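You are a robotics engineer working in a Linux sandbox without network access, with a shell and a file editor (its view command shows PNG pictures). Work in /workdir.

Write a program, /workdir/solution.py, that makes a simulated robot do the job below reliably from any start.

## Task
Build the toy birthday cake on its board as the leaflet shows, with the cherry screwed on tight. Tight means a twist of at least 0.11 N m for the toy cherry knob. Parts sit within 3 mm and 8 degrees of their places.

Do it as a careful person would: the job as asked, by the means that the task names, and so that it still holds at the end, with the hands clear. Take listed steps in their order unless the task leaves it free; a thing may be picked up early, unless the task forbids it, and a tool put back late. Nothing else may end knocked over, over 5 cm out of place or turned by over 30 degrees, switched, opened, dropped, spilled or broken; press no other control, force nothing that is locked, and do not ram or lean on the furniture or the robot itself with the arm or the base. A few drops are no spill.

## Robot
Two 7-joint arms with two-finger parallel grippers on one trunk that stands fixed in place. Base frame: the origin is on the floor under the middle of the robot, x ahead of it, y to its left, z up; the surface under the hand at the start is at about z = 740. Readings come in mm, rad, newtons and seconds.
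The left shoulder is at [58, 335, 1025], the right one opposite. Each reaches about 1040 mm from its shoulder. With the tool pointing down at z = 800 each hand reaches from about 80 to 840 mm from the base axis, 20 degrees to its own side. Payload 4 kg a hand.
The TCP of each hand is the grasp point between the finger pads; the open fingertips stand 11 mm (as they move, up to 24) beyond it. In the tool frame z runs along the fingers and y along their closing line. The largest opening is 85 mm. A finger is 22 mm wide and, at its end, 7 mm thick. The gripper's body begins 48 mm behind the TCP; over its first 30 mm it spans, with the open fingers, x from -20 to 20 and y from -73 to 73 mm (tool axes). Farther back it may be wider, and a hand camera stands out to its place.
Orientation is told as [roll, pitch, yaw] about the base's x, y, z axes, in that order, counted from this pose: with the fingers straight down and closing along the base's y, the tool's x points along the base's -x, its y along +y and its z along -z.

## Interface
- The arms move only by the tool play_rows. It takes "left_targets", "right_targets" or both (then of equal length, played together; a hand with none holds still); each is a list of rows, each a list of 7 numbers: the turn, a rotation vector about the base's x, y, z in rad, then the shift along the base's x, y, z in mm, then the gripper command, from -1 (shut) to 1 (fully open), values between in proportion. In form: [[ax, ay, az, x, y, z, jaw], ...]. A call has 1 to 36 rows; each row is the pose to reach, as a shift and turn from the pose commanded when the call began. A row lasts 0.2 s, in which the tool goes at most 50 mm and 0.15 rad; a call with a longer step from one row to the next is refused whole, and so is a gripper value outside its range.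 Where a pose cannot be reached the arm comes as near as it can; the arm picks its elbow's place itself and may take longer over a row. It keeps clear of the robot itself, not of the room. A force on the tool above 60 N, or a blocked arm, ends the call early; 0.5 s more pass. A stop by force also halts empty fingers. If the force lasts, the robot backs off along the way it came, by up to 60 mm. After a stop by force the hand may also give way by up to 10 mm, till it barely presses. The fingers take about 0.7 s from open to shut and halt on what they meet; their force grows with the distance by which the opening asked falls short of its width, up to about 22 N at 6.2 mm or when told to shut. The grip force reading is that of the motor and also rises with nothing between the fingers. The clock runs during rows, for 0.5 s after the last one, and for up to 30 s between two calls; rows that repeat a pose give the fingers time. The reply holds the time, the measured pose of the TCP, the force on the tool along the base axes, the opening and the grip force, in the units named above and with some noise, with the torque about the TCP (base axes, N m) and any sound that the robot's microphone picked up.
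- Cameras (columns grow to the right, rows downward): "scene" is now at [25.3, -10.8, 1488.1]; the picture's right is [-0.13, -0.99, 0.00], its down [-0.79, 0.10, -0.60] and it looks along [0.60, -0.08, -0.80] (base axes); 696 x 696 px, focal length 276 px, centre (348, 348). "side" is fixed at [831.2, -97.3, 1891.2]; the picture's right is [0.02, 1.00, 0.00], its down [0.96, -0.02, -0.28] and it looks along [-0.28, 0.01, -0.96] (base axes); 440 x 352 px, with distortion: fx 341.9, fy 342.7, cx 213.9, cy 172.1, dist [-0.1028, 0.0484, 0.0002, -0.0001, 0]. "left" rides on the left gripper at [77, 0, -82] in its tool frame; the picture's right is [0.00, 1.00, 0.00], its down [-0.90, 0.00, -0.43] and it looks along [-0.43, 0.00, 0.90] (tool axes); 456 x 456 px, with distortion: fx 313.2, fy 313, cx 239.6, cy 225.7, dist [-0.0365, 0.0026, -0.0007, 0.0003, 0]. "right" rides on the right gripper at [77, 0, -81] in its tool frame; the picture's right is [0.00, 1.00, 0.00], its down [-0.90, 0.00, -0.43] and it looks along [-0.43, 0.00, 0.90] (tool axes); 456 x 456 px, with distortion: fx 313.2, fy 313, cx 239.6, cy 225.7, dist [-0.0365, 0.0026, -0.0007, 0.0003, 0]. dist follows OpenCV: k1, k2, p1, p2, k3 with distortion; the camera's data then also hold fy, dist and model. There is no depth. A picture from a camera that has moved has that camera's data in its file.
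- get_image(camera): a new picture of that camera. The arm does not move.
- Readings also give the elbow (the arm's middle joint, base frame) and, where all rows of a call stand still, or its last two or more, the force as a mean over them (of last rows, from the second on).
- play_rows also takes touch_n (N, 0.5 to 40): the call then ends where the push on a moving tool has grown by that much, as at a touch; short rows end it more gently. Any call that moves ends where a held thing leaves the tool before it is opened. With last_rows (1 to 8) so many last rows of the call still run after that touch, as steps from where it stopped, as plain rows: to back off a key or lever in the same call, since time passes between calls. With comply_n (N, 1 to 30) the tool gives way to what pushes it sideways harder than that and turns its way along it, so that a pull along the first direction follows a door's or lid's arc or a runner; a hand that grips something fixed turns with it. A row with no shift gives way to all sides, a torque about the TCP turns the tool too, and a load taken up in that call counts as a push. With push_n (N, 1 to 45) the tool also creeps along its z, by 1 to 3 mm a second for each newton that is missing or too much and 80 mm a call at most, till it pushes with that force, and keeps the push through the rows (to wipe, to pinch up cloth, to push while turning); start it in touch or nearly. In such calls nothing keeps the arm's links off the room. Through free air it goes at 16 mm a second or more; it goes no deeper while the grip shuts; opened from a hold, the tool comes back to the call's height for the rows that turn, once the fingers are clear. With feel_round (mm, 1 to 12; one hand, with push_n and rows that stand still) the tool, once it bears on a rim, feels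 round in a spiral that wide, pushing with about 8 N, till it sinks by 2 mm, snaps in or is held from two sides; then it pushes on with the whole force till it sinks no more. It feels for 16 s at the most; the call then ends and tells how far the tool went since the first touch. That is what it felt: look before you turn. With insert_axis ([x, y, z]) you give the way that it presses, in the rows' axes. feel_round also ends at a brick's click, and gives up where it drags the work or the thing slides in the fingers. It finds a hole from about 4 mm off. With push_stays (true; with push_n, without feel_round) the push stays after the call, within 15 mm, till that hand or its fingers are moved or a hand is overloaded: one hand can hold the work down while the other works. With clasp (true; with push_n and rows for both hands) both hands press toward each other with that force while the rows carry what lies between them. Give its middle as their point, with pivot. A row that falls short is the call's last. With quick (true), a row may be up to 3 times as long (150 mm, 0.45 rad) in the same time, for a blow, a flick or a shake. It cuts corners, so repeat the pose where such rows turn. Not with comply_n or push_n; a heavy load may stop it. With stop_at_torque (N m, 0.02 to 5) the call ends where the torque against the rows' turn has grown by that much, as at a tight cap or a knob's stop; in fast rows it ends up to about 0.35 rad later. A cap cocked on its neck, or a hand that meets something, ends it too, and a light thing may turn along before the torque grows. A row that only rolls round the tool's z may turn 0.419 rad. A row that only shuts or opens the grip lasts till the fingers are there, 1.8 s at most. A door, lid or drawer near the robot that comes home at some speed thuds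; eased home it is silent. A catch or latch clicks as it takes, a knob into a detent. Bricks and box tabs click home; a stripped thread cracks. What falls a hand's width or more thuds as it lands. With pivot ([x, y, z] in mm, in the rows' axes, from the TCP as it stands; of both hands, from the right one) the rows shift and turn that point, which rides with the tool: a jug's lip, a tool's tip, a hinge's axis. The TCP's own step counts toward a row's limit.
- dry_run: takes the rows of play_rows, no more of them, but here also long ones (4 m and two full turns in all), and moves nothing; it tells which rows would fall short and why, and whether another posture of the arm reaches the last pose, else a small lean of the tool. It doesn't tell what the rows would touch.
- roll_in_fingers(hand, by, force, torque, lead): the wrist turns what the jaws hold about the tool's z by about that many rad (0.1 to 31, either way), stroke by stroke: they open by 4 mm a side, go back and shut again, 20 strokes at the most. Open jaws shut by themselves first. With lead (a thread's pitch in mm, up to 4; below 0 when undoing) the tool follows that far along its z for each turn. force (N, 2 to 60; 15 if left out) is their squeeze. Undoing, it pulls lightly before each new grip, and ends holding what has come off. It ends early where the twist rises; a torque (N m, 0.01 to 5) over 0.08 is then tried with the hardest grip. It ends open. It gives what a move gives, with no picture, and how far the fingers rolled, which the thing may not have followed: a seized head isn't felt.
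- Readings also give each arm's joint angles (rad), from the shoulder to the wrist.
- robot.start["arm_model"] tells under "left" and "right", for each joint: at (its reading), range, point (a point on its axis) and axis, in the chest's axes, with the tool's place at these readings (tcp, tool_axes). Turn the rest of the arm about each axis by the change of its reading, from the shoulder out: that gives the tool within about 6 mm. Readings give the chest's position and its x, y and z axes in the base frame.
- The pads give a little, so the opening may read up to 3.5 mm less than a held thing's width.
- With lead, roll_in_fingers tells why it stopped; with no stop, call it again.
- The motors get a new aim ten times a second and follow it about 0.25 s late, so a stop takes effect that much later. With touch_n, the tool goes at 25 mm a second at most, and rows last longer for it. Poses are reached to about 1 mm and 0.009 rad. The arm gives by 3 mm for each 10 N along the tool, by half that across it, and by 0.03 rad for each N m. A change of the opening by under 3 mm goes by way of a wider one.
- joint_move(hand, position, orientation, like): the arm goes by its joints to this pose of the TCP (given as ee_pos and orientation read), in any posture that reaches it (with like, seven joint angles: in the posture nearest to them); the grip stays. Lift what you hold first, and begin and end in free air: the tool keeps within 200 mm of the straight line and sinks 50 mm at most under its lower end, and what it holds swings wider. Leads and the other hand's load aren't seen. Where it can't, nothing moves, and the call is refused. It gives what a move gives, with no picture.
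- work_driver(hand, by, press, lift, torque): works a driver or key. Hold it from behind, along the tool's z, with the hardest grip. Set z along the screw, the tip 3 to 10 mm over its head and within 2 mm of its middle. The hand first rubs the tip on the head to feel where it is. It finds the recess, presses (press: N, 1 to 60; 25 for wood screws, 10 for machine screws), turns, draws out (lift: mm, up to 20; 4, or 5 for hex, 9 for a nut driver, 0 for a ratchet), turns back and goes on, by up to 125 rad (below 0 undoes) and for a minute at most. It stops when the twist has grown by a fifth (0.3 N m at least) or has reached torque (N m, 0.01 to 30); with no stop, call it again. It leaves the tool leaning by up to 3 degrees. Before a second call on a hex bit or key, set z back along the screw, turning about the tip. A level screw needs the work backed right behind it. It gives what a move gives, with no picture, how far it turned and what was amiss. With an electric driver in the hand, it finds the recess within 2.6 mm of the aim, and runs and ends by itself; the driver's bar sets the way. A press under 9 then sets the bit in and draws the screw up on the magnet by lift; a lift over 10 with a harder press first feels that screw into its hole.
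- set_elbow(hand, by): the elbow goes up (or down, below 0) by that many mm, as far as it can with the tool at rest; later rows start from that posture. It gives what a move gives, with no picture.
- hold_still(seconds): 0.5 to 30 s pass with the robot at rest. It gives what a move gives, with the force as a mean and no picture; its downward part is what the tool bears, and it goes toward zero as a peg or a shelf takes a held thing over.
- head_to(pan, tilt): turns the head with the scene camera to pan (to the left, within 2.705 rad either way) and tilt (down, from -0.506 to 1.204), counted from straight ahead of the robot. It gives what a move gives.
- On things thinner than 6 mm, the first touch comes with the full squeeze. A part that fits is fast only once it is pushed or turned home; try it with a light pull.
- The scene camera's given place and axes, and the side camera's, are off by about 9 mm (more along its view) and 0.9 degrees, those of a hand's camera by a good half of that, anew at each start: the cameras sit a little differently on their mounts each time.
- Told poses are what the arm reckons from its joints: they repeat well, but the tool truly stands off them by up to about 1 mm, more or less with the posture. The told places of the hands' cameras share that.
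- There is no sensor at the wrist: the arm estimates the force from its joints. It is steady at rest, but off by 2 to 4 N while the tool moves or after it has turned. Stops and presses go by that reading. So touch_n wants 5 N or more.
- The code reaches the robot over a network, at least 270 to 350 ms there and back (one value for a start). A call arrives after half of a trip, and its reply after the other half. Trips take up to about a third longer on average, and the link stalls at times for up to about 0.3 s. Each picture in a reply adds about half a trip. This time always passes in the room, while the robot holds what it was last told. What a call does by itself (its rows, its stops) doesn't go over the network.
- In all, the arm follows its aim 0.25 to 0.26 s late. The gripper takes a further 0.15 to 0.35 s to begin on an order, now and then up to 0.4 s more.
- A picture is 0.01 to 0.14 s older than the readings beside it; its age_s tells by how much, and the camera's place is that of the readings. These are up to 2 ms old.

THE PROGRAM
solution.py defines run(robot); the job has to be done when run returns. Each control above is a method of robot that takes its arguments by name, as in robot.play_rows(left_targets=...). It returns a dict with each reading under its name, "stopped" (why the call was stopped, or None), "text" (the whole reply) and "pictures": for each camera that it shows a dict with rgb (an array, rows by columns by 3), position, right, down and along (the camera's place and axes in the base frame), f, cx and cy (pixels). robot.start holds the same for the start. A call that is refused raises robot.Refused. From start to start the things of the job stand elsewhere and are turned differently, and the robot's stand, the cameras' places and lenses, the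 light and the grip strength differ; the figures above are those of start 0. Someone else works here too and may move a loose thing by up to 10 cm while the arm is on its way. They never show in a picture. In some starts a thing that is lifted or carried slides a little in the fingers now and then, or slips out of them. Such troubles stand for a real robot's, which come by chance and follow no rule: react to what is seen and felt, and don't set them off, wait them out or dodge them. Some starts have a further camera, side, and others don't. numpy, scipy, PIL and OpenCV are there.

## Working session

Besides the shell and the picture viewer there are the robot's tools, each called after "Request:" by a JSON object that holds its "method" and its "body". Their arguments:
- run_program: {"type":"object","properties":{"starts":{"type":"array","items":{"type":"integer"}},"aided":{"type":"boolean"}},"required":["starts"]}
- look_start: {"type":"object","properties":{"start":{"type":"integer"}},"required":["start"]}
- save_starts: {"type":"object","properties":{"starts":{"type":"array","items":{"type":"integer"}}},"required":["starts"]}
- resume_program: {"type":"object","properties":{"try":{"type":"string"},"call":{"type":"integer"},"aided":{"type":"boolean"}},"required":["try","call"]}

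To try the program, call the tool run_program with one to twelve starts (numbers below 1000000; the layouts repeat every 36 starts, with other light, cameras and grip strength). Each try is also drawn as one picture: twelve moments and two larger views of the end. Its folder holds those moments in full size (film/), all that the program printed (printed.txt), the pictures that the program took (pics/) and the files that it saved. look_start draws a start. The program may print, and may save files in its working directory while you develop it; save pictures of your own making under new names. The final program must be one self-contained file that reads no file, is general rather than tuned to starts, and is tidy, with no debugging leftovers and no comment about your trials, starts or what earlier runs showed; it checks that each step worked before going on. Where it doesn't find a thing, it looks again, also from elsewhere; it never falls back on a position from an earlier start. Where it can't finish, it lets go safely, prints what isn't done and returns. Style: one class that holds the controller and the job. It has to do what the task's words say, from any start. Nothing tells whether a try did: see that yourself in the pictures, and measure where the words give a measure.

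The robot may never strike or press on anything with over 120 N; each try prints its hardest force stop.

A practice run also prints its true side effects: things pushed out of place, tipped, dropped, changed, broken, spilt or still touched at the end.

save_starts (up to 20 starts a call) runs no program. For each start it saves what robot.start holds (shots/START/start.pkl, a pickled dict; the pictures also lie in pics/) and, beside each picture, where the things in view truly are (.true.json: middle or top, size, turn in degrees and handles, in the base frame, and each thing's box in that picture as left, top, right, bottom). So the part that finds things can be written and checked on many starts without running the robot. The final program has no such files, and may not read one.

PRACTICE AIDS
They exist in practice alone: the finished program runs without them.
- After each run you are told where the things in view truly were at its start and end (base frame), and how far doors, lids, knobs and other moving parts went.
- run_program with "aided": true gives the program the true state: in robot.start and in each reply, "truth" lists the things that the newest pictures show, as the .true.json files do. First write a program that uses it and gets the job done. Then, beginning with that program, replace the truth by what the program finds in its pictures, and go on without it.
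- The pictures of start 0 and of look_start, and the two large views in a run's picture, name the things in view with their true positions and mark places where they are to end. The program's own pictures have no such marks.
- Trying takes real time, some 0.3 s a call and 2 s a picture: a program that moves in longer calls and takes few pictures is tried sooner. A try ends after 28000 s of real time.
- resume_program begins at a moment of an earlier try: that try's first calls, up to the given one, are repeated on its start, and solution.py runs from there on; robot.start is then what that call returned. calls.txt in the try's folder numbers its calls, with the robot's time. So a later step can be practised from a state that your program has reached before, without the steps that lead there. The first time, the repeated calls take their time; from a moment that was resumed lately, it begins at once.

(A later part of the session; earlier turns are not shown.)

View /workdir/v/a.png

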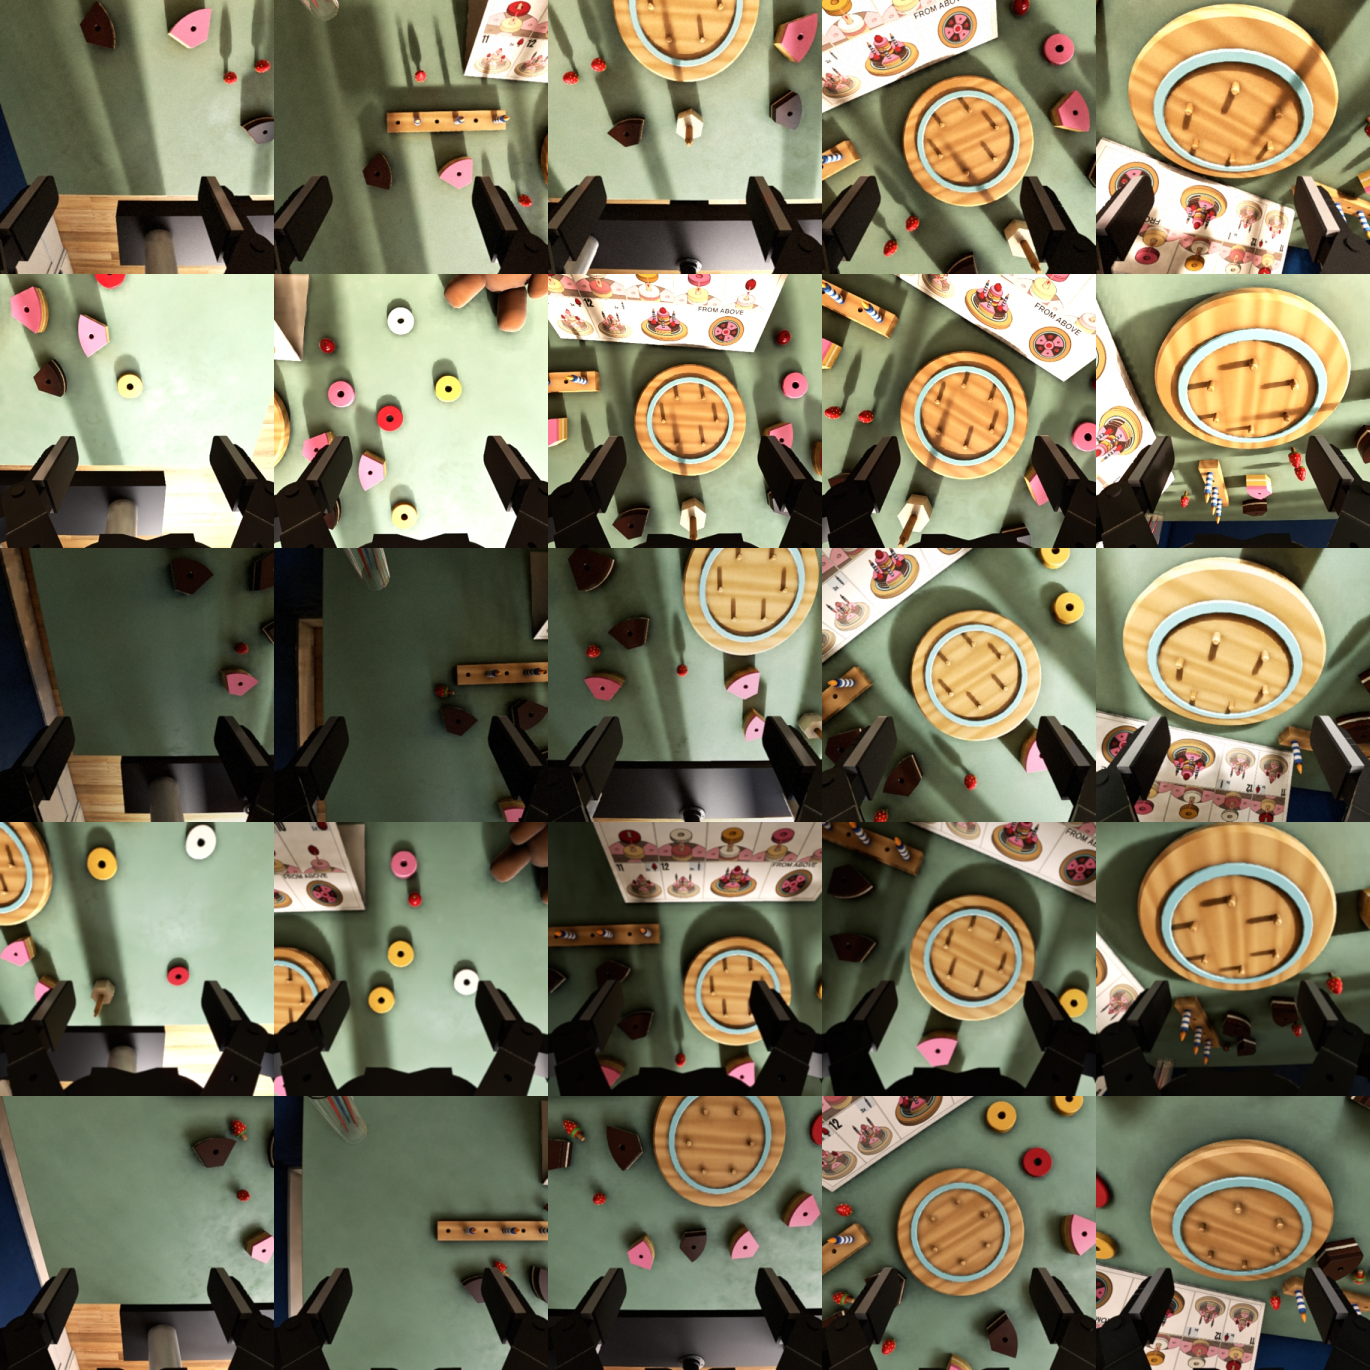

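```bash
cd /workdir && ls && cat src/a_geo.py
```

```text
ba.py
ba2.py
ba3.py
ba4.py
base.py
cs.py
geo.py
grid.py
mont.py
pics
runs
shots
solution.py
src
start0
summ.py
t.py
v
"""Builds the toy birthday cake on its board, in the leaflet's order.

Lengths are in mm and angles in rad. A pose is a 4 x 4 matrix in the base frame. A part's own
frame has its origin at the foot of its axis (of its hole, for a slice) and its z upward.
"""
from itertools import product
from types import SimpleNamespace as Record

import cv2
import numpy as np
from numpy.linalg import inv, norm
from scipy import ndimage
from scipy.spatial.transform import Rotation

DEG = np.pi / 180
UP = np.array([0.0, 0.0, 1.0])


# ---------------------------------------------------------------- poses

def unit(v):
    return v / np.maximum(norm(v, axis=-1, keepdims=True), 1e-12)


def wrap(angle, period=2 * np.pi):
    return (angle + period / 2) % period - period / 2


def pose(shift=(0, 0, 0), turn=(0, 0, 0)):
    T = np.eye(4)
    T[:3, :3] = cv2.Rodrigues(np.array(turn, float))[0]
    T[:3, 3] = shift
    return T


def spin(yaw, shift=(0, 0, 0)):
    return pose(shift, (0, 0, yaw))


def nudged(T, shift=(0, 0, 0), turn=(0, 0, 0), about=None):
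    """T turned about a point (its origin if none is given) and shifted, in base axes."""
    about = T[:3, 3] if about is None else about
    return pose(about + shift, turn) @ pose(-about) @ T


def raised(T, height):
    return nudged(T, height * UP)


def apply(T, points):
    return np.asarray(points) @ T[:3, :3].T + T[:3, 3]


def turn_between(A, B):
    return Rotation.from_matrix(B[:3, :3] @ A[:3, :3].T).as_rotvec()


def yaw_of(T):
    return np.arctan2(T[1, 0] - T[0, 1], T[0, 0] + T[1, 1])


def lean_of(T):
    return np.arccos(np.clip(T[2, 2], -1, 1))


def apart(A, B):
    """The level distance between two poses."""
    return norm(A[:2, 3] - B[:2, 3])


# ---------------------------------------------------------------- shapes

def circle(radius, z, count=32, at=(0, 0)):
    a = np.arange(count) * 2 * np.pi / count
    return np.c_[at[0] + radius * np.cos(a), at[1] + radius * np.sin(a), np.full(count, z)]


def solid(rings, creases=()):
    """A convex body through a stack of rings, with points along its edges.

    The rings named in creases show as edges even inside the silhouette.
    """
    def flat(*arrays):
        return np.concatenate([a.reshape(-1, 3) for a in arrays])

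    corners = np.array(rings, float)
    following = np.roll(corners, -1, 1)
    sides = unit(np.cross(following[1:] - corners[:-1], corners[1:] - following[:-1]))
    lid = np.broadcast_to(UP, corners[:1].shape)
    faces = np.concatenate([-lid if len(sides) else lid, sides, lid])
    crease = np.zeros(corners.shape[:2], bool)
    crease[list(creases)] = True
    first = flat(corners, corners[:-1])
    along = flat(following, corners[1:]) - first
    counts = np.maximum(1, np.round(norm(along, axis=1) / 2)).astype(int)
    edge = np.repeat(np.arange(len(first)), counts)
    share = (np.arange(len(edge)) - (np.cumsum(counts) - counts)[edge] + 0.5) / counts[edge]
    normals = flat(sides, -UP, UP)
    return Record(
        corners=flat(corners), points=first[edge] + share[:, None] * along[edge],
        steps=(along / counts[:, None])[edge], normals=normals, opaque=len(sides) > 0,
        offsets=(normals * flat(corners[:-1], corners[0, 0], corners[-1, 0])).sum(1),
        faces=np.stack([flat(faces[:-1], sides), flat(faces[1:], np.roll(sides, 1, 1))])[:, edge],
        crease=np.r_[crease.ravel(), np.zeros(sides.size // 3, bool)][edge])


def lathe(profile, creases=(), count=32, at=(0, 0)):
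    return solid([circle(radius, z, count, at) for radius, z in profile], creases)


def rim(radius, z, count=24):
    """A circle on an upper face, such as the mouth of a hole."""
    return lathe([(radius, z)], [0], count)


PEG_CIRCLE = 53.0
BOARD_TOP = 30.0
BOARD_RADIUS = 115.0
TIER = 36.0
PIN = 14.0
STUD_TOP = 106.0
SLOTS = [spin(k * 60 * DEG) @ pose((PEG_CIRCLE, 0, BOARD_TOP)) for k in range(6)]


def slice_shape():
    arc = np.linspace(-29.4, 29.4, 13) * DEG
    plan = np.r_[[[26.6, 14.4], [26.6, -14.4]], 76.3 * np.c_[np.cos(arc), np.sin(arc)]]
    rings = [np.c_[plan - [PEG_CIRCLE, 0], np.full(len(plan), z)] for z in (0, TIER)]
    return [solid(rings, [1]), rim(5, TIER)]


def disc_shape(height):
    return [lathe([(27, 0), (28, 1), (28, height - 1.5), (26.5, height)], count=60), rim(8, height)]


def pad_shape(inner, outer, tip):
    return solid([[[-w, inner, z], [w, inner, z], [w, outer, z], [-w, outer, z]]
                  for w, z in ((11, tip - 34), (11, tip - 4.6), (9.65, tip - 1.35), (6.4, tip))])


CORE = [solid([apply(spin(30 * DEG), circle(28.9, z, 6)) for z in (0, TIER)], [1]),
        lathe([(7, TIER), (7, 92), (5, 94)], count=24),
        lathe([(4, 94), (4, 104.7), (2.7, STUD_TOP)], count=20)]
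CHERRY = [lathe([(10, 0), (13.1, 5), (14.9, 12), (13.6, 19), (9.9, 24), (6, 25)], count=40),
          lathe([(1.3, 25), (1.3, 32)], count=8)]
BERRY = [lathe([(10, PIN), (11, 15.7), (11.3, 21), (10.1, 29), (7.3, 36), (4.7, 40), (1.5, 42.2)]),
         lathe([(3, 0), (3.9, 1), (3.9, PIN)], count=16)]
CANDLE = [lathe([(6.5, PIN), (6.5, 56)], count=24),
          lathe([(3, 0), (3.9, 1), (3.9, PIN)], count=16),
          lathe([(2, 56), (4.5, 61.6), (0.5, 74.5)], count=16)]
PLATE = [lathe([(BOARD_RADIUS, 0), (BOARD_RADIUS, 26.2), (111, BOARD_TOP)], [2], 120),
         rim(77.55, 32.7, 120), rim(87.25, 33, 120)]
PEGS = [lathe([(3.9, BOARD_TOP), (3.9, 40.3), (2.4, 41.8)], count=16, at=slot[:2, 3])
        for slot in SLOTS]


def kind(shape, colour, width, grips, step, entry):
    """What is known of a sort of part.

    width: between the pads; grips: heights on it for the fingertips, the best first;
    step: the turn after which it is alike again (0 if round); entry: how far it slides home.
    """
    corners = np.concatenate([s.corners for s in shape])
    return Record(shape=shape, colour=colour, width=width, grips=grips, step=step * DEG,
                  entry=entry, height=corners[:, 2].max(), cloud=cloud_of(shape),
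                  radius=norm(corners[:, :2], axis=1).max(),
                  middle=np.array([0, 0, np.mean(shape[0].corners[[0, -1], 2])]))


def cloud_of(shape, spacing=5.0):
    """Points spread over a shape, for telling how near the hand comes to it."""
    points = np.concatenate([s.corners for s in shape] + [s.points for s in shape])
    return points[np.unique(np.round(points / spacing), axis=0, return_index=True)[1]]


KINDS = {
    "chocolate slice": kind(slice_shape(), "brown", 49.7, (14, 20), 360, 12),
    "pink slice": kind(slice_shape(), "pink", 49.7, (14, 20), 360, TIER),
    "core": kind(CORE, "white", 14, (62,), 60, TIER),
    "sponge disc": kind(disc_shape(14), "yellow", 56, (2,), 0, None),
    "jam disc": kind(disc_shape(9), "red", 56, (1.5,), 0, None),
    "cream disc": kind(disc_shape(9), "white", 56, (1.5,), 0, None),
    "icing disc": kind(disc_shape(12), "pink", 56, (2,), 0, None),
    "cherry": kind(CHERRY, "red", 30, (3,), 0, 12),
    "berry": kind(BERRY, "red", 22, (16,), 0, PIN),
    "candle": kind(CANDLE, "blue", 13, (32, 42), 0, PIN),
}


# ---------------------------------------------------------------- the arms and hands

SIDE = {"left": 1, "right": -1}
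DOWNWARD = np.diag([-1.0, 1.0, -1.0, 1.0])
UPPER_ARM, FOREARM, WRIST_TO_TCP = 420.8, 314.3, 309.5
REACH = 724.0
FULL_GAP = 85.2
MOUNT = pose((77, 0, -81.8), (0, -0.4447, 0)) @ spin(90 * DEG)


def tool_pose(position, yaw, tilt=0.0):
    """The tool pointing down, then leant about its closing line (above 0: the camera sinks)."""
    return spin(yaw, position) @ pose(turn=(0, -tilt, 0)) @ DOWNWARD


def viewpoint(target, distance, yaw, tilt):
    """The tool pose at which its camera looks at the target from that far."""
    T = tool_pose((0, 0, 0), yaw, tilt)
    return nudged(T, target - apply(T @ MOUNT, (0, 0, distance)))


def wrist_of(hand, T):
    """From the shoulder to the wrist."""
    return T[:3, 3] - WRIST_TO_TCP * T[:3, 2] - (60, 330 * SIDE[hand], 1025)


def bearing(hand, point):
    return np.arctan2(point[1] - 330 * SIDE[hand], point[0] - 60)


def posture(hand, T):
    """The joint angles, nearly, that give this tool pose with the elbow straight up."""
    wrist = wrist_of(hand, T)
    length, swing = norm(wrist), np.arctan2(wrist[1], wrist[0])
    bend = (length ** 2 - UPPER_ARM ** 2 - FOREARM ** 2) / (2 * UPPER_ARM * FOREARM)
    elbow = np.arccos(np.clip(bend, -1, 1))
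    lift = np.arccos(wrist[2] / length) - np.arctan2(FOREARM * np.sin(elbow),
                                                     UPPER_ARM + FOREARM * np.cos(elbow))
    M = pose(turn=(0, -lift - elbow, 0)) @ spin(-swing) @ T
    side = SIDE[hand]
    return np.array([-side * swing, lift, 0, elbow, side * np.arctan2(M[1, 2], M[0, 2]),
                     lean_of(M), side * np.arctan2(-M[2, 1], M[2, 0])])


def strain(hand, T):
    """0 for an easy pose, rising toward the arm's limits, and infinite beyond them."""
    q = posture(hand, T)
    used = np.array([(norm(wrist_of(hand, T)) - REACH) / 40, (q[3] - 2.4) / 0.2,
                     (abs(q[4]) - 1.5) / 0.5, (0.25 - q[5]) / 0.25, (q[5] - 1.95) / 0.2,
                     (abs(q[6]) - 2.9) / 0.3]) + 1
    return np.inf if used.max() > 1 else float((np.maximum(used, 0) ** 2).sum())


def within_reach(hand, T):
    """T, drawn level toward the shoulder as far as the arm's length asks."""
    wrist = wrist_of(hand, T)
    excess = norm(wrist[:2]) - np.sqrt(max(REACH ** 2 - wrist[2] ** 2, 0)) + 0.01
    return nudged(T, -max(excess, 0) * unit(wrist * (1, 1, 0)))


def fingertip(gap):
    """How far the fingertips stand beyond the TCP at this opening."""
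    return np.interp(gap, (0, 21, 42, 53, 64, 75, FULL_GAP), (24.4, 24.4, 22.5, 20.7, 18.3, 15.1, 11.35))


def pads(gap):
    half, tip = gap / 2 + 0.2, fingertip(gap)
    return [pad_shape(half, half + 6.65, tip), pad_shape(-half - 6.65, -half, tip)]


def hand_boxes(gap):
    """Boxes round the hand's y > 0 half, from the pad back to the wrist and the cameras."""
    y, tip = gap / 2, fingertip(gap)
    return np.array([
        [(-11, y, tip - 38), (11, y + 7, tip)],
        [(-8, y + 6, tip - 32), (8, y + 16, tip - 5)],
        [(-20, y + 1, tip - 42), (20, y + 24, tip - 29)],
        [(-20, min(y, 25), tip - 62), (20, min(y + 45, 75), tip - 40)],
        [(-20, 0, -100), (20, 75, -48)],
        [(-45, 0, -330), (45, 45, -78)],
        [(20, 0, -125), (100, 24, -66)],
        [(20, 0, -210), (85, 50, -135)]], float)


def hand_clearance(T, gap, points):
    """The least distance from the hand to the points; below 0 where one is inside it."""
    local = apply(inv(T), points)
    local[:, 1] = abs(local[:, 1])
    local = local[(local[:, 0] > -70) & (local[:, 0] < 125) & (local[:, 1] < 100) & (local[:, 2] < 50)]
    if not len(local):
        return 25.0
    boxes = hand_boxes(gap)
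    beyond = np.maximum(boxes[:, None, 0] - local, local - boxes[:, None, 1])
    return min(25.0, (norm(np.maximum(beyond, 0), axis=2) + np.minimum(beyond.max(2), 0)).min())


def hand_bottom(T, gap):
    """The height of the hand's lowest point behind the fingers."""
    corners = [c for low, high in hand_boxes(gap)[2:] for c in product(*zip(low, high))]
    return apply(T, np.r_[corners, np.multiply(corners, (1, -1, 1))])[:, 2].min()
```

```bash
cd /workdir && cat geo.py && cat base.py && cat grid.py && sed -n '/^def run/,$p' solution.py && ls runs runs/005_start13/pics
```

```text
import numpy as np, cv2, json, glob
from types import SimpleNamespace as Rec
from scipy.spatial.transform import Rotation as Rot
DEG=np.pi/180
def unit(v): return v/np.maximum(np.linalg.norm(v,axis=-1,keepdims=True),1e-12)
def pose(p=(0,0,0),turn=(0,0,0)):
    T=np.eye(4); T[:3,:3]=Rot.from_rotvec(turn).as_matrix(); T[:3,3]=p; return T
def apply(T,P): return np.asarray(P)@T[:3,:3].T+T[:3,3]
inv=np.linalg.inv
def circle(r,z,n=40,at=(0,0)):
    a=np.arange(n)*2*np.pi/n
    return np.stack([at[0]+r*np.cos(a),at[1]+r*np.sin(a),np.full(n,float(z))],1)
def solid(rings,marked=(),step=2.0):
    V=np.array(rings,float); W=np.roll(V,-1,1)
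    side=unit(np.cross(W[1:]-V[:-1],V[1:]-W[:-1]))
    up=np.broadcast_to([0,0,1.],V[:1].shape)
    N=np.concatenate([-up,side,up])
    mark=np.zeros(V.shape[:2]); mark[list(marked)]=1
    flat=lambda *xs:np.concatenate([x.reshape(-1,3) for x in xs])
    a,b=flat(V,V[:-1]),flat(W,V[1:])
    n1,n2=flat(N[:-1],side),flat(N[1:],np.roll(side,1,1))
    m=np.r_[mark.ravel(),np.zeros(side.size//3)]>0
    cnt=np.maximum(1,np.round(np.linalg.norm(b-a,axis=1)/step+.0137)).astype(int)
    i=np.repeat(np.arange(len(a)),cnt); t=(np.arange(len(i))-(np.cumsum(cnt)-cnt)[i]+.5)/cnt[i]
    normals=flat(side,-up[:,0],up[:,0]); on=flat(V[:-1],V[0,0],V[-1,0])
    return Rec(pts=a[i]+t[:,None]*(b-a)[i],tan=unit(b-a)[i],n1=n1[i],n2=n2[i],marked=m[i],len=(np.linalg.norm(b-a,axis=1)/cnt)[i],normals=normals,offsets=(normals*on).sum(1),verts=flat(V),body=len(V)>1)
def lathe(prof,marked=(),n=40,at=(0,0)): return solid([circle(r,z,n,at) for r,z in prof],marked)
def line(ring):
    s=solid([ring],[0]); s.n1=s.n2; return s
def hidden(s,P,eye,grow=-0.15):
    a=P@s.normals.T-s.offsets-grow; b=eye@s.normals.T-s.offsets-grow
    t=a/np.where(abs(a-b)<1e-9,1e-9,a-b)
    enter=np.where(a>0,np.where(b>=0,2,t),0).max(1); leave=np.where((b>0)&(a<=0),t,1).min(1)
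    return enter<leave
def outline(shape,eye):
    idx=[];o=0
    for s in shape:
        e=eye-s.pts; f1=(e*s.n1).sum(1)>0; f2=(e*s.n2).sum(1)>0
        k=np.flatnonzero((f1!=f2)|(s.marked&f1))
        for q in shape:
            if q is not s and q.body and len(k): k=k[~hidden(q,s.pts[k],eye)]
        idx.append(k+o); o+=len(s.pts)
    return np.concatenate(idx)
def cat(shape,k): return np.concatenate([getattr(s,k) for s in shape])
def load(f):
    d=json.load(open(f[:-4]+'.json')); d['rgb']=cv2.imread(f)[...,::-1].copy(); return d
def view(d,fix=np.eye(4)):
    T=np.eye(4); T[:3,:3]=Rot.from_matrix(np.array([d['right'],d['down'],d['along']]).T).as_matrix(); T[:3,3]=d['position']
    return Rec(told=T,T=T@fix,f=np.array([d['f'],d.get('fy',d['f'])]),c=np.array([d['cx'],d['cy']]),dist=np.array(d.get('dist',[0]*5),float),rgb=d['rgb'],img=cv2.GaussianBlur(d['rgb'].astype('f4'),(0,0),.7))
def project(v,P):
    Q=(np.asarray(P)-v.T[:3,3])@v.T[:3,:3]; z=np.maximum(Q[...,2],1); x=Q[...,0]/z; y=Q[...,1]/z
    k1,k2,p1,p2,k3=v.dist; r=np.minimum(x*x+y*y,3); g=1+r*(k1+r*(k2+r*k3))
    return np.stack([x*g+2*p1*x*y+p2*(r+2*x*x),y*g+p1*(r+2*y*y)+2*p2*x*y],-1)*v.f+v.c
def sample(img,uv): return cv2.remap(img,uv[...,0].astype('f4'),uv[...,1].astype('f4'),cv2.INTER_CUBIC,borderMode=cv2.BORDER_REPLICATE)
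def edges(v,uv,n,reach):
    s=np.arange(-reach-.5,reach+.51,.5); t=n[:,::-1]*[1,-1]
    pr=sum(sample(v.img,uv[:,None]+n[:,None]*s[None,:,None]+k*t[:,None]) for k in(-1,0,1))/3
    g=np.linalg.norm(pr[:,2:]-pr[:,:-2],axis=2); return s[1:-1],g
def nearest(s,g,sig):
    pk=np.zeros_like(g,bool); pk[:,1:-1]=(g[:,1:-1]>=g[:,:-2])&(g[:,1:-1]>g[:,2:])
    sc=np.where(pk,g*np.exp(-.5*(s/sig)**2),0); k=np.clip(sc.argmax(1),1,len(s)-2); r=np.arange(len(g))
    a,b,c=g[r,k-1],g[r,k],g[r,k+1]
    return s[k]+.5*np.clip(.5*(a-c)/np.minimum(a-2*b+c,-1e-6),-.5,.5),np.where(sc.max(1)>0,b,0)
import numpy as np, cv2, pickle, json, time
from scipy.spatial.transform import Rotation as Rot
R0=np.diag([-1.,1,-1]); D=np.pi/180
SH={'left':np.array([58,335,1025.]),'right':np.array([58,-335,1025.])}
def Rz(a): return Rot.from_rotvec([0,0,a]).as_matrix()
def Ry(a): return Rot.from_rotvec([0,a,0]).as_matrix()
def RR(yaw,tilt): return Rz(yaw)@Ry(-tilt)@R0
class B:
    def __init__(s,robot):
        s.r=robot; s.last=robot.start; s.j={}
        for h in('left','right'):
            s.j[h]=s.last[h+'_finger_gap']/42.6-1 if s.last[h+'_finger_force']<3 else -1.
            s.j[h]=min(1,s.j[h])
    def pose(s,h):
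        return np.array(s.last[h+'_ee_pos'],float),Rot.from_euler('xyz',s.last[h+'_orientation']).as_matrix()@R0
    def yt(s,h):
        p,R=s.pose(h); yaw=np.arctan2(-R[0,1],R[1,1]); z=Rz(-yaw)@R[:,2]
        return yaw,np.arctan2(z[0],-z[2])
    def unwrap(s,h,p,yaw,tilt):
        w=p-309.5*RR(yaw,tilt)[:,2]-SH[h]; az=np.arctan2(w[1],w[0])+(-15*D if h=='left' else 15*D)
        return az+(yaw-az)%(2*np.pi),np.linalg.norm(w),(yaw-az)%(2*np.pi)
    def show(s,h,tag=''):
        l=s.last
        print(tag,l['clock'],l[h+'_ee_pos'],l[h+'_orientation'],'F',l[h+'_ft_force'],'T',l[h+'_ft_torque'],'gap',l[h+'_finger_gap'],l[h+'_finger_force'],l['stopped'] or '',flush=True)
        for x in l['text'].split('\n'):
            if not x.startswith(('left_','right_','clock','chest','head','left joints','right joints')): print('    >>',x)
    def go(s,h,p=None,yaw=None,tilt=None,j=None,step=40,hold=0,quiet=False,**kw):
        p0,_=s.pose(h); y0,t0=s.yt(h)
        p=p0 if p is None else np.array(p,float); yaw=y0 if yaw is None else yaw; tilt=t0 if tilt is None else tilt
        if j is not None: s.j[h]=j
        y0=s.unwrap(h,p0,y0,t0)[0]; y1=s.unwrap(h,p,yaw,tilt)[0]
        n=int(max(1,np.ceil(np.linalg.norm(p-p0)/step),np.ceil(np.hypot(y1-y0,tilt-t0)/.135)))
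        path=[(p0+(p-p0)*k/n,RR(y0+(y1-y0)*k/n,t0+(tilt-t0)*k/n)) for k in range(1,n+1)]
        path+=[path[-1]]*hold
        m=36 if abs(y1-y0)<3 else 21
        while path:
            pc,Rc=s.pose(h)
            rows=[[float(x) for x in [*Rot.from_matrix(R@Rc.T).as_rotvec(),*(q-pc),s.j[h]]] for q,R in path[:m]]; path=path[m:]
            s.last=s.r.play_rows(**{h+'_targets':rows},**kw)
            if s.last['stopped']: break
        pc,Rc=s.pose(h)
        if not quiet: s.show(h,'err %s %s'%(np.round(pc-p,1),np.round(Rot.from_matrix(Rc@RR(yaw,tilt).T).as_rotvec()/D,1)))
        return s.last
    def look(s,h,target,dist,yaw,tilt):
        R=RR(yaw,tilt)
        al=R@np.array([-.4294,0,.9031]); c=np.array(target)-al*dist; p=c-R@np.array([77,0,-82.])
        _,reach,phi=s.unwrap(h,p,yaw,tilt)
        if reach>722 or not 20*D<phi<335*D: print('skip',round(reach),round(phi/D)); return
        s.go(h,p,yaw,tilt,hold=1)
        print('     phi',round(phi/D),round(reach),s.last[h+'_joint angles'],s.last[h+'_elbow'])
        return s.r.get_image(camera=h)
import sys,cv2,numpy as np,glob
# grid.py run cols scale crop n n n
run,cols,sc,crop=sys.argv[1],int(sys.argv[2]),float(sys.argv[3]),sys.argv[4]
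run=glob.glob(f'runs/{run}*')[0]
ims=[]
for n in sys.argv[5:]:
    f=glob.glob(f'{run}/pics/{int(n):03d}_*.png')[0]; im=cv2.imread(f)
    if crop!='-':
        a,b,c,d=map(int,crop.split(',')); im=im[b:d,a:c]
    if 'scene' not in f: im=im[::-1,::-1]
    im=cv2.resize(im,None,fx=sc,fy=sc,interpolation=cv2.INTER_CUBIC if sc>1 else cv2.INTER_AREA); cv2.putText(im,n,(3,15),0,.5,(0,255,255),1); ims.append(im)
while len(ims)%cols: ims.append(ims[0]*0)
cv2.imwrite('v/a.png',np.vstack([np.hstack(ims[i:i+cols]) for i in range(0,len(ims),cols)]))
def run(robot):
    def jm(h,T):
        q=posture(h,T); t=time.time()
        try: r=robot.joint_move(hand=h,position=T[:3,3].tolist(),orientation=Rotation.from_matrix((T@DOWNWARD)[:3,:3]).as_euler('xyz').tolist(),like=q.tolist())
        except robot.Refused as e: print('refused',e); return
        print(h,r['clock'],round(time.time()-t,1),T[:3,3].round(),(r[h+'_ee_pos']-T[:3,3]).round(1),q.round(2),(r[h+'_joint angles']-q).round(2),round(strain(h,T),1),r['stopped'])
        return r
    park=lambda h:tool_pose((330,SIDE[h]*450,1050),np.pi)
    for h in SIDE: r=jm(h,park(h))
    print(r['text'])
    r=robot.head_to(pan=0,tilt=0.9)
    r=robot.get_image(camera='scene'); print(list(r))
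    p=r['pictures']['scene']
    xs,ys=np.arange(250,1000,4.),np.arange(-500,500,4.)
    X,Y=np.meshgrid(xs,ys,indexing='ij'); P=np.stack([X,Y,X*0+770],-1)-p['position']
    d=P@p['along']; im=cv2.remap(p['rgb'],(P@p['right']/d*p['f']+p['cx']).astype('f4'),(P@p['down']/d*p['f']+p['cy']).astype('f4'),1).astype('f4')
    m=(np.log((im[...,0]+8)/(im[...,2]+8))>.4).astype('f4'); rr=np.hypot(*np.mgrid[-35:36,-35:36])*4
    k=(1.*(rr<74)+((rr>90)&(rr<112))-((rr>120)&(rr<140))).astype('f4'); s=cv2.filter2D(m,-1,k); i,j=np.unravel_index(s.argmax(),s.shape)
    b=np.array([xs[i],ys[j],770]); print('board',b)
    for h in SIDE:
        s=SIDE[h]; az=bearing(h,b)
        Ts=[tool_pose((540,390*s,1060),np.pi),viewpoint(np.array([720,390*s,740]),410,np.pi,-25*DEG),
            tool_pose((540,0,1040),np.pi) if h=='left' else viewpoint(np.array([700,0,740]),410,np.pi,-25*DEG),
            viewpoint(b,330,az+np.pi,-25*DEG),viewpoint(b,235,az+60*DEG,20*DEG),viewpoint(b,235,az-60*DEG,20*DEG)]
        for T in Ts:
            jm(h,within_reach(h,T)); t=time.time(); robot.get_image(camera=h); print('pic',round(time.time()-t,1))
        jm(h,raised(T,100)); jm(h,park(h))
runs:
003_start0
004_start0
005_start13
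005_start15
005_start22
005_start3
005_start34
005_start5

runs/005_start13/pics:
000_left.json
000_left.png
000_right.json
000_right.png
000_scene.json
000_scene.png
000_side.json
000_side.png
006_scene.json
006_scene.png
008_left.json
008_left.png
011_left.json
011_left.png
013_left.json
013_left.png
016_left.json
016_left.png
019_left.json
019_left.png
022_left.json
022_left.png
027_right.json
027_right.png
030_right.json
030_right.png
032_right.json
032_right.png
035_right.json
035_right.png
038_right.json
038_right.png
041_right.json
041_right.png
```

```bash
cd /workdir && python3 grid.py 005_start13 4 0.85 - 8 11 13 16 19 22 27 30 32 35 38 41 && cat ba4.py | head -80
```

```text
from ba import *
from ba2 import draw
np.set_printoptions(suppress=True)
al=np.array([-.4302,0,.9027]); MOUNT=np.eye(4); MOUNT[:3,:3]=np.array([[0,1,0],np.cross(unit(al),[0,1,0]),unit(al)]).T; MOUNT[:3,3]=[77,0,-81.8]
def box(x0,x1,y0,y1,z0,z1,m=()): return solid([[[x0,y0,z],[x1,y0,z],[x1,y1,z],[x0,y1,z]] for z in(z0,z1)],m)
def s_pads(d):
    out=[]
    for y0 in(d.y,-d.y-d.t):
        s=solid([[[-w,y0,z],[w,y0,z],[w,y0+d.t,z],[-w,y0+d.t,z]] for w,z in((d.w,d.z-d.l),(d.w,d.z-d.c),(d.w-d.c*.293,d.z-d.c*.293),(d.w-d.c,d.z))])
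        keep=(s.pts[:,2]>d.z-d.l+.1)|(s.pts[:,0]>10.9)
        for k in('pts','tan','n1','n2','marked','len'): setattr(s,k,getattr(s,k)[keep])
        out.append(s)
    return out
def s_berry(d): return [lathe([(d.pr,0),(d.pr,14)],n=20),lathe([(d.r0,d.z0),(d.r1,21),(d.r2,29),(d.r3,36),(d.r4,40),(1.5,d.h)],n=32)]
def s_cherry(d): return [lathe([(d.r0,0),(d.r1,5),(d.r2,12),(d.r3,19),(d.r4,24),(6,d.h)],n=40)]
def s_candle(d): return [lathe([(d.r,d.z0),(d.r,d.z1)],n=24),lathe([(2,d.z1),(d.fr,d.fz),(.5,d.h)],n=20)]
def s_board(d):
    s=[lathe([(d.r,d.h-8),(d.r,d.h-d.c),(d.r-d.c,d.h)],[2],n=120),line(circle(d.ri,d.rh,120)),lathe([(d.ro,d.h),(d.ro,d.rh2)],n=120)]+[lathe([(d.pr,d.h),(d.pr,d.ph-d.pc),(d.pr-d.pc,d.ph)],n=20,at=d.pd*np.array([np.cos(k*np.pi/3),np.sin(k*np.pi/3)])) for k in range(6)]
    s[2].body=False; return s
def s_top(d): return [solid([slice_ring(d.ri,d.ro,d.g,z) for z in(0,d.h)],[1]),line(circle(d.hr,d.h-.5,20))]
F=lambda **d:Rec(**{k:float(v) for k,v in d.items()})
kinds=dict(pink=(s_top,F(ri=26.6,ro=76.2,g=.8,h=36,hr=5),['h']),choc=(s_top,F(ri=26.6,ro=76.2,g=.8,h=36,hr=5),['h','hr']),core=(s_core,F(a=25.3,h=35,pr=7,ph=94,pc=2,sr=4,sh=106,sc=1),['pc']),
 board=(s_board,F(r=115,h=30,c=4,ri=77.6,ro=87.3,rh=33.5,rh2=34,pr=4,ph=42,pc=1.5,pd=53),['pc']),pads=(s_pads,F(w=11,y=42.8,t=6.6,z=11.3,l=34,c=5),['w']),berry=(s_berry,F(pr=4,r0=11,z0=14,r1=11,r2=9.6,r3=6.5,r4=3.5,h=42),[]),cherry=(s_cherry,F(r0=10,r1=13.5,r2=15,r3=13.8,r4=9.5,h=26),['r0']),candle=(s_candle,F(r=6.5,z0=18,z1=62,fr=4.3,fz=68,h=80),[]))
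for h in(9,12,14): kinds['d%d'%h]=(s_disc,F(r=28,h=h,c=1.5,hr=8),['h','c'])
for g in(64,42,21): kinds['pads%d'%g]=(s_pads,F(w=11,y=g/2+.15,t=6.6,z=-32.3+np.sqrt(57.15**2-(g/2-4.9)**2),l=34,c=5),['w'])
objs=[]
for t in json.load(open('shots/0/pics/000_scene.true.json'))['things']:
    c=np.array(t['centre'][:2]); y=t['yaw']*DEG
    if 'slice' in t['name']: objs.append(Rec(k=t['name'][:4],p=np.r_[c+2.5*np.array([np.cos(y),np.sin(y)]),740,y]))
    if 'disc' in t['name']: objs.append(Rec(k='d%d'%t['size'][2],p=np.r_[c,740,0]))
objs+=[Rec(k='berry',p=np.array([468,275,740,0.])),Rec(k='berry',p=np.array([682,134,740,0.])),Rec(k='candle',p=np.array([747,194,740,0.])),Rec(k='candle',p=np.array([746,274,740,0.])),Rec(k='cherry',p=np.array([759,-369,740,0.])),Rec(k='core',p=np.array([659,-561,740,30*DEG])),Rec(k='board',p=np.array([619.5,-50,740,30*DEG]))]
for o in objs: o.p0=o.p.copy()
views={}
for f in sorted(glob.glob(run+'*_[lr]*.png')):
    n=f.split('/')[-1][:-4]; v=views[n]=view(load(f)); v.h=n[4:]; v.pad={97:'pads64',99:'pads42',101:'pads21',173:'pads64',175:'pads42',177:'pads21',104:None,179:None}.get(int(n[:3]),'pads'); v.f0=v.f.copy(); v.pert=np.zeros(6)
fix=pickle.load(open('v/fix0.pkl','rb')); fs={'left':1.,'right':1.}
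FREEF=int(sys.argv[1])
for reach,sig,freed in [(6,3,0)]*3+[(3,1.5,1)]*6:
    cols=[(h,i) for h in fix for i in range(7)]+[(n,i) for n in views for i in range(6)]+[(id(o),k) for o in objs for k in range(3)]+[(k,a) for k in kinds for a in vars(kinds[k][1])]
    ix={c:i for i,c in enumerate(cols)}; H=np.zeros((len(cols),)*2); b=np.zeros(len(cols)); st={}
    for k,(f,d,fx) in kinds.items():
        sh=f(d); P=cat(sh,'pts'); Tn=cat(sh,'tan'); L=cat(sh,'len'); dP={}
        for a in vars(d):
            d2=Rec(**vars(d)); setattr(d2,a,getattr(d2,a)+1e-6); dP[a]=(cat(f(d2),'pts')-P)/1e-6
        for n,v in views.items():
          v.T=T0=v.told@pose(v.pert[:3],v.pert[3:])@fix[v.h]; v.f=v.f0*fs[v.h]; pad=k.startswith('pads')
          if pad: v.T=T0=v.told@fix[v.h]
          for o in([None] if v.pad==k else [o for o in objs if o.k==k]):
            T=v.told@inv(MOUNT) if pad else pose(o.p[:3],[0,0,o.p[3]])
            if not pad:
                c=project(v,o.p[:3])
                if (c<0).any() or (c>455).any() or (o.p[:3]-v.T[:3,3])@v.T[:3,2]<50: continue
            i=outline(sh,apply(inv(T),v.T[:3,3])); W=apply(T,P[i]); uv=project(v,W)
            ok=(uv>4).all(1)&(uv<451).all(1)&(pad|~((uv[:,1]>270)&((abs(uv[:,0]-228)>90)|(v.pad!='pads'))))&(pad|(P[i,2]>3)&((k!='board')|(P[i,2]>26))); i=i[ok];W=W[ok];uv=uv[ok]
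            if len(i)<15: continue
            tt=project(v,W+.01*Tn[i]@T[:3,:3].T)-uv; nn=unit(tt)[:,::-1]*[1,-1]
            s,g=edges(v,uv,nn,reach); r,a=nearest(s,g,sig)
            w=np.minimum(a/12,1)/(1+(r/(sig*.5))**2)*np.minimum(1,np.linalg.norm(tt,axis=1)*100*L[i]/3)*(.3 if k=='pads' else 1)
            J={}; dd=lambda dW:((project(v,W+dW*1e-3)-uv)*nn).sum(1)*1e3
            if not pad:
                J[id(o),0]=dd(np.eye(3)[0]); J[id(o),1]=dd(np.eye(3)[1]); J[id(o),2]=dd(np.cross([0,0,1],W-o.p[:3]))
            for a in dP: J[k,a]=dd(dP[a][i]@T[:3,:3].T)
            for a in range(6):
                e=np.eye(6)[a]*1e-5; v.T=T0@pose(e[:3],e[3:]); J[v.h,a]=((project(v,W)-uv)*nn).sum(1)/1e-5
                if not pad: J[n,a]=J[v.h,a]
            v.T=T0; J[v.h,6]=((uv-v.c)*nn).sum(1); q=[ix[c] for c in J]; J=np.array(list(J.values())).T
            H[np.ix_(q,q)]+=J.T@(J*w[:,None]); b[q]+=J.T@(w*r); st.setdefault(k,[]).append(np.median(abs(r)))
            if pad: v.dbg=uv
    for c,i in ix.items():
        if c[0] in fix: H[i,i]+=.01 if c[1]<3 else 1000 if c[1]<6 or FREEF else 1e14
        elif c[0] in views: k=30 if c[1]<3 else 30*400**2; H[i,i]+=k; b[i]-=k*views[c[0]].pert[c[1]]
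        elif c[0] in kinds: H[i,i]+=.5 if freed and c[1] not in kinds[c[0]][2] else 1e9
        else: H[i,i]+=.01 if c[1]<2 else 100
    x=np.linalg.solve(H,b); X=lambda a,n:np.array([x[ix[a,k]] for k in range(n)])
    for h in fix: e=X(h,7); fix[h]=fix[h]@pose(e[:3],e[3:6]); fs[h]+=e[6]
    for n,v in views.items(): v.pert+=X(n,6)
    for o in objs: o.p[[0,1,3]]+=X(id(o),3)
    for k,(f,d,fx) in kinds.items():
        for a in vars(d): setattr(d,a,getattr(d,a)+x[ix[k,a]])
for h in fix: print(h,fix[h][:3,3].round(2),(Rot.from_matrix(fix[h][:3,:3]).as_rotvec()/DEG).round(2),fs[h])
```

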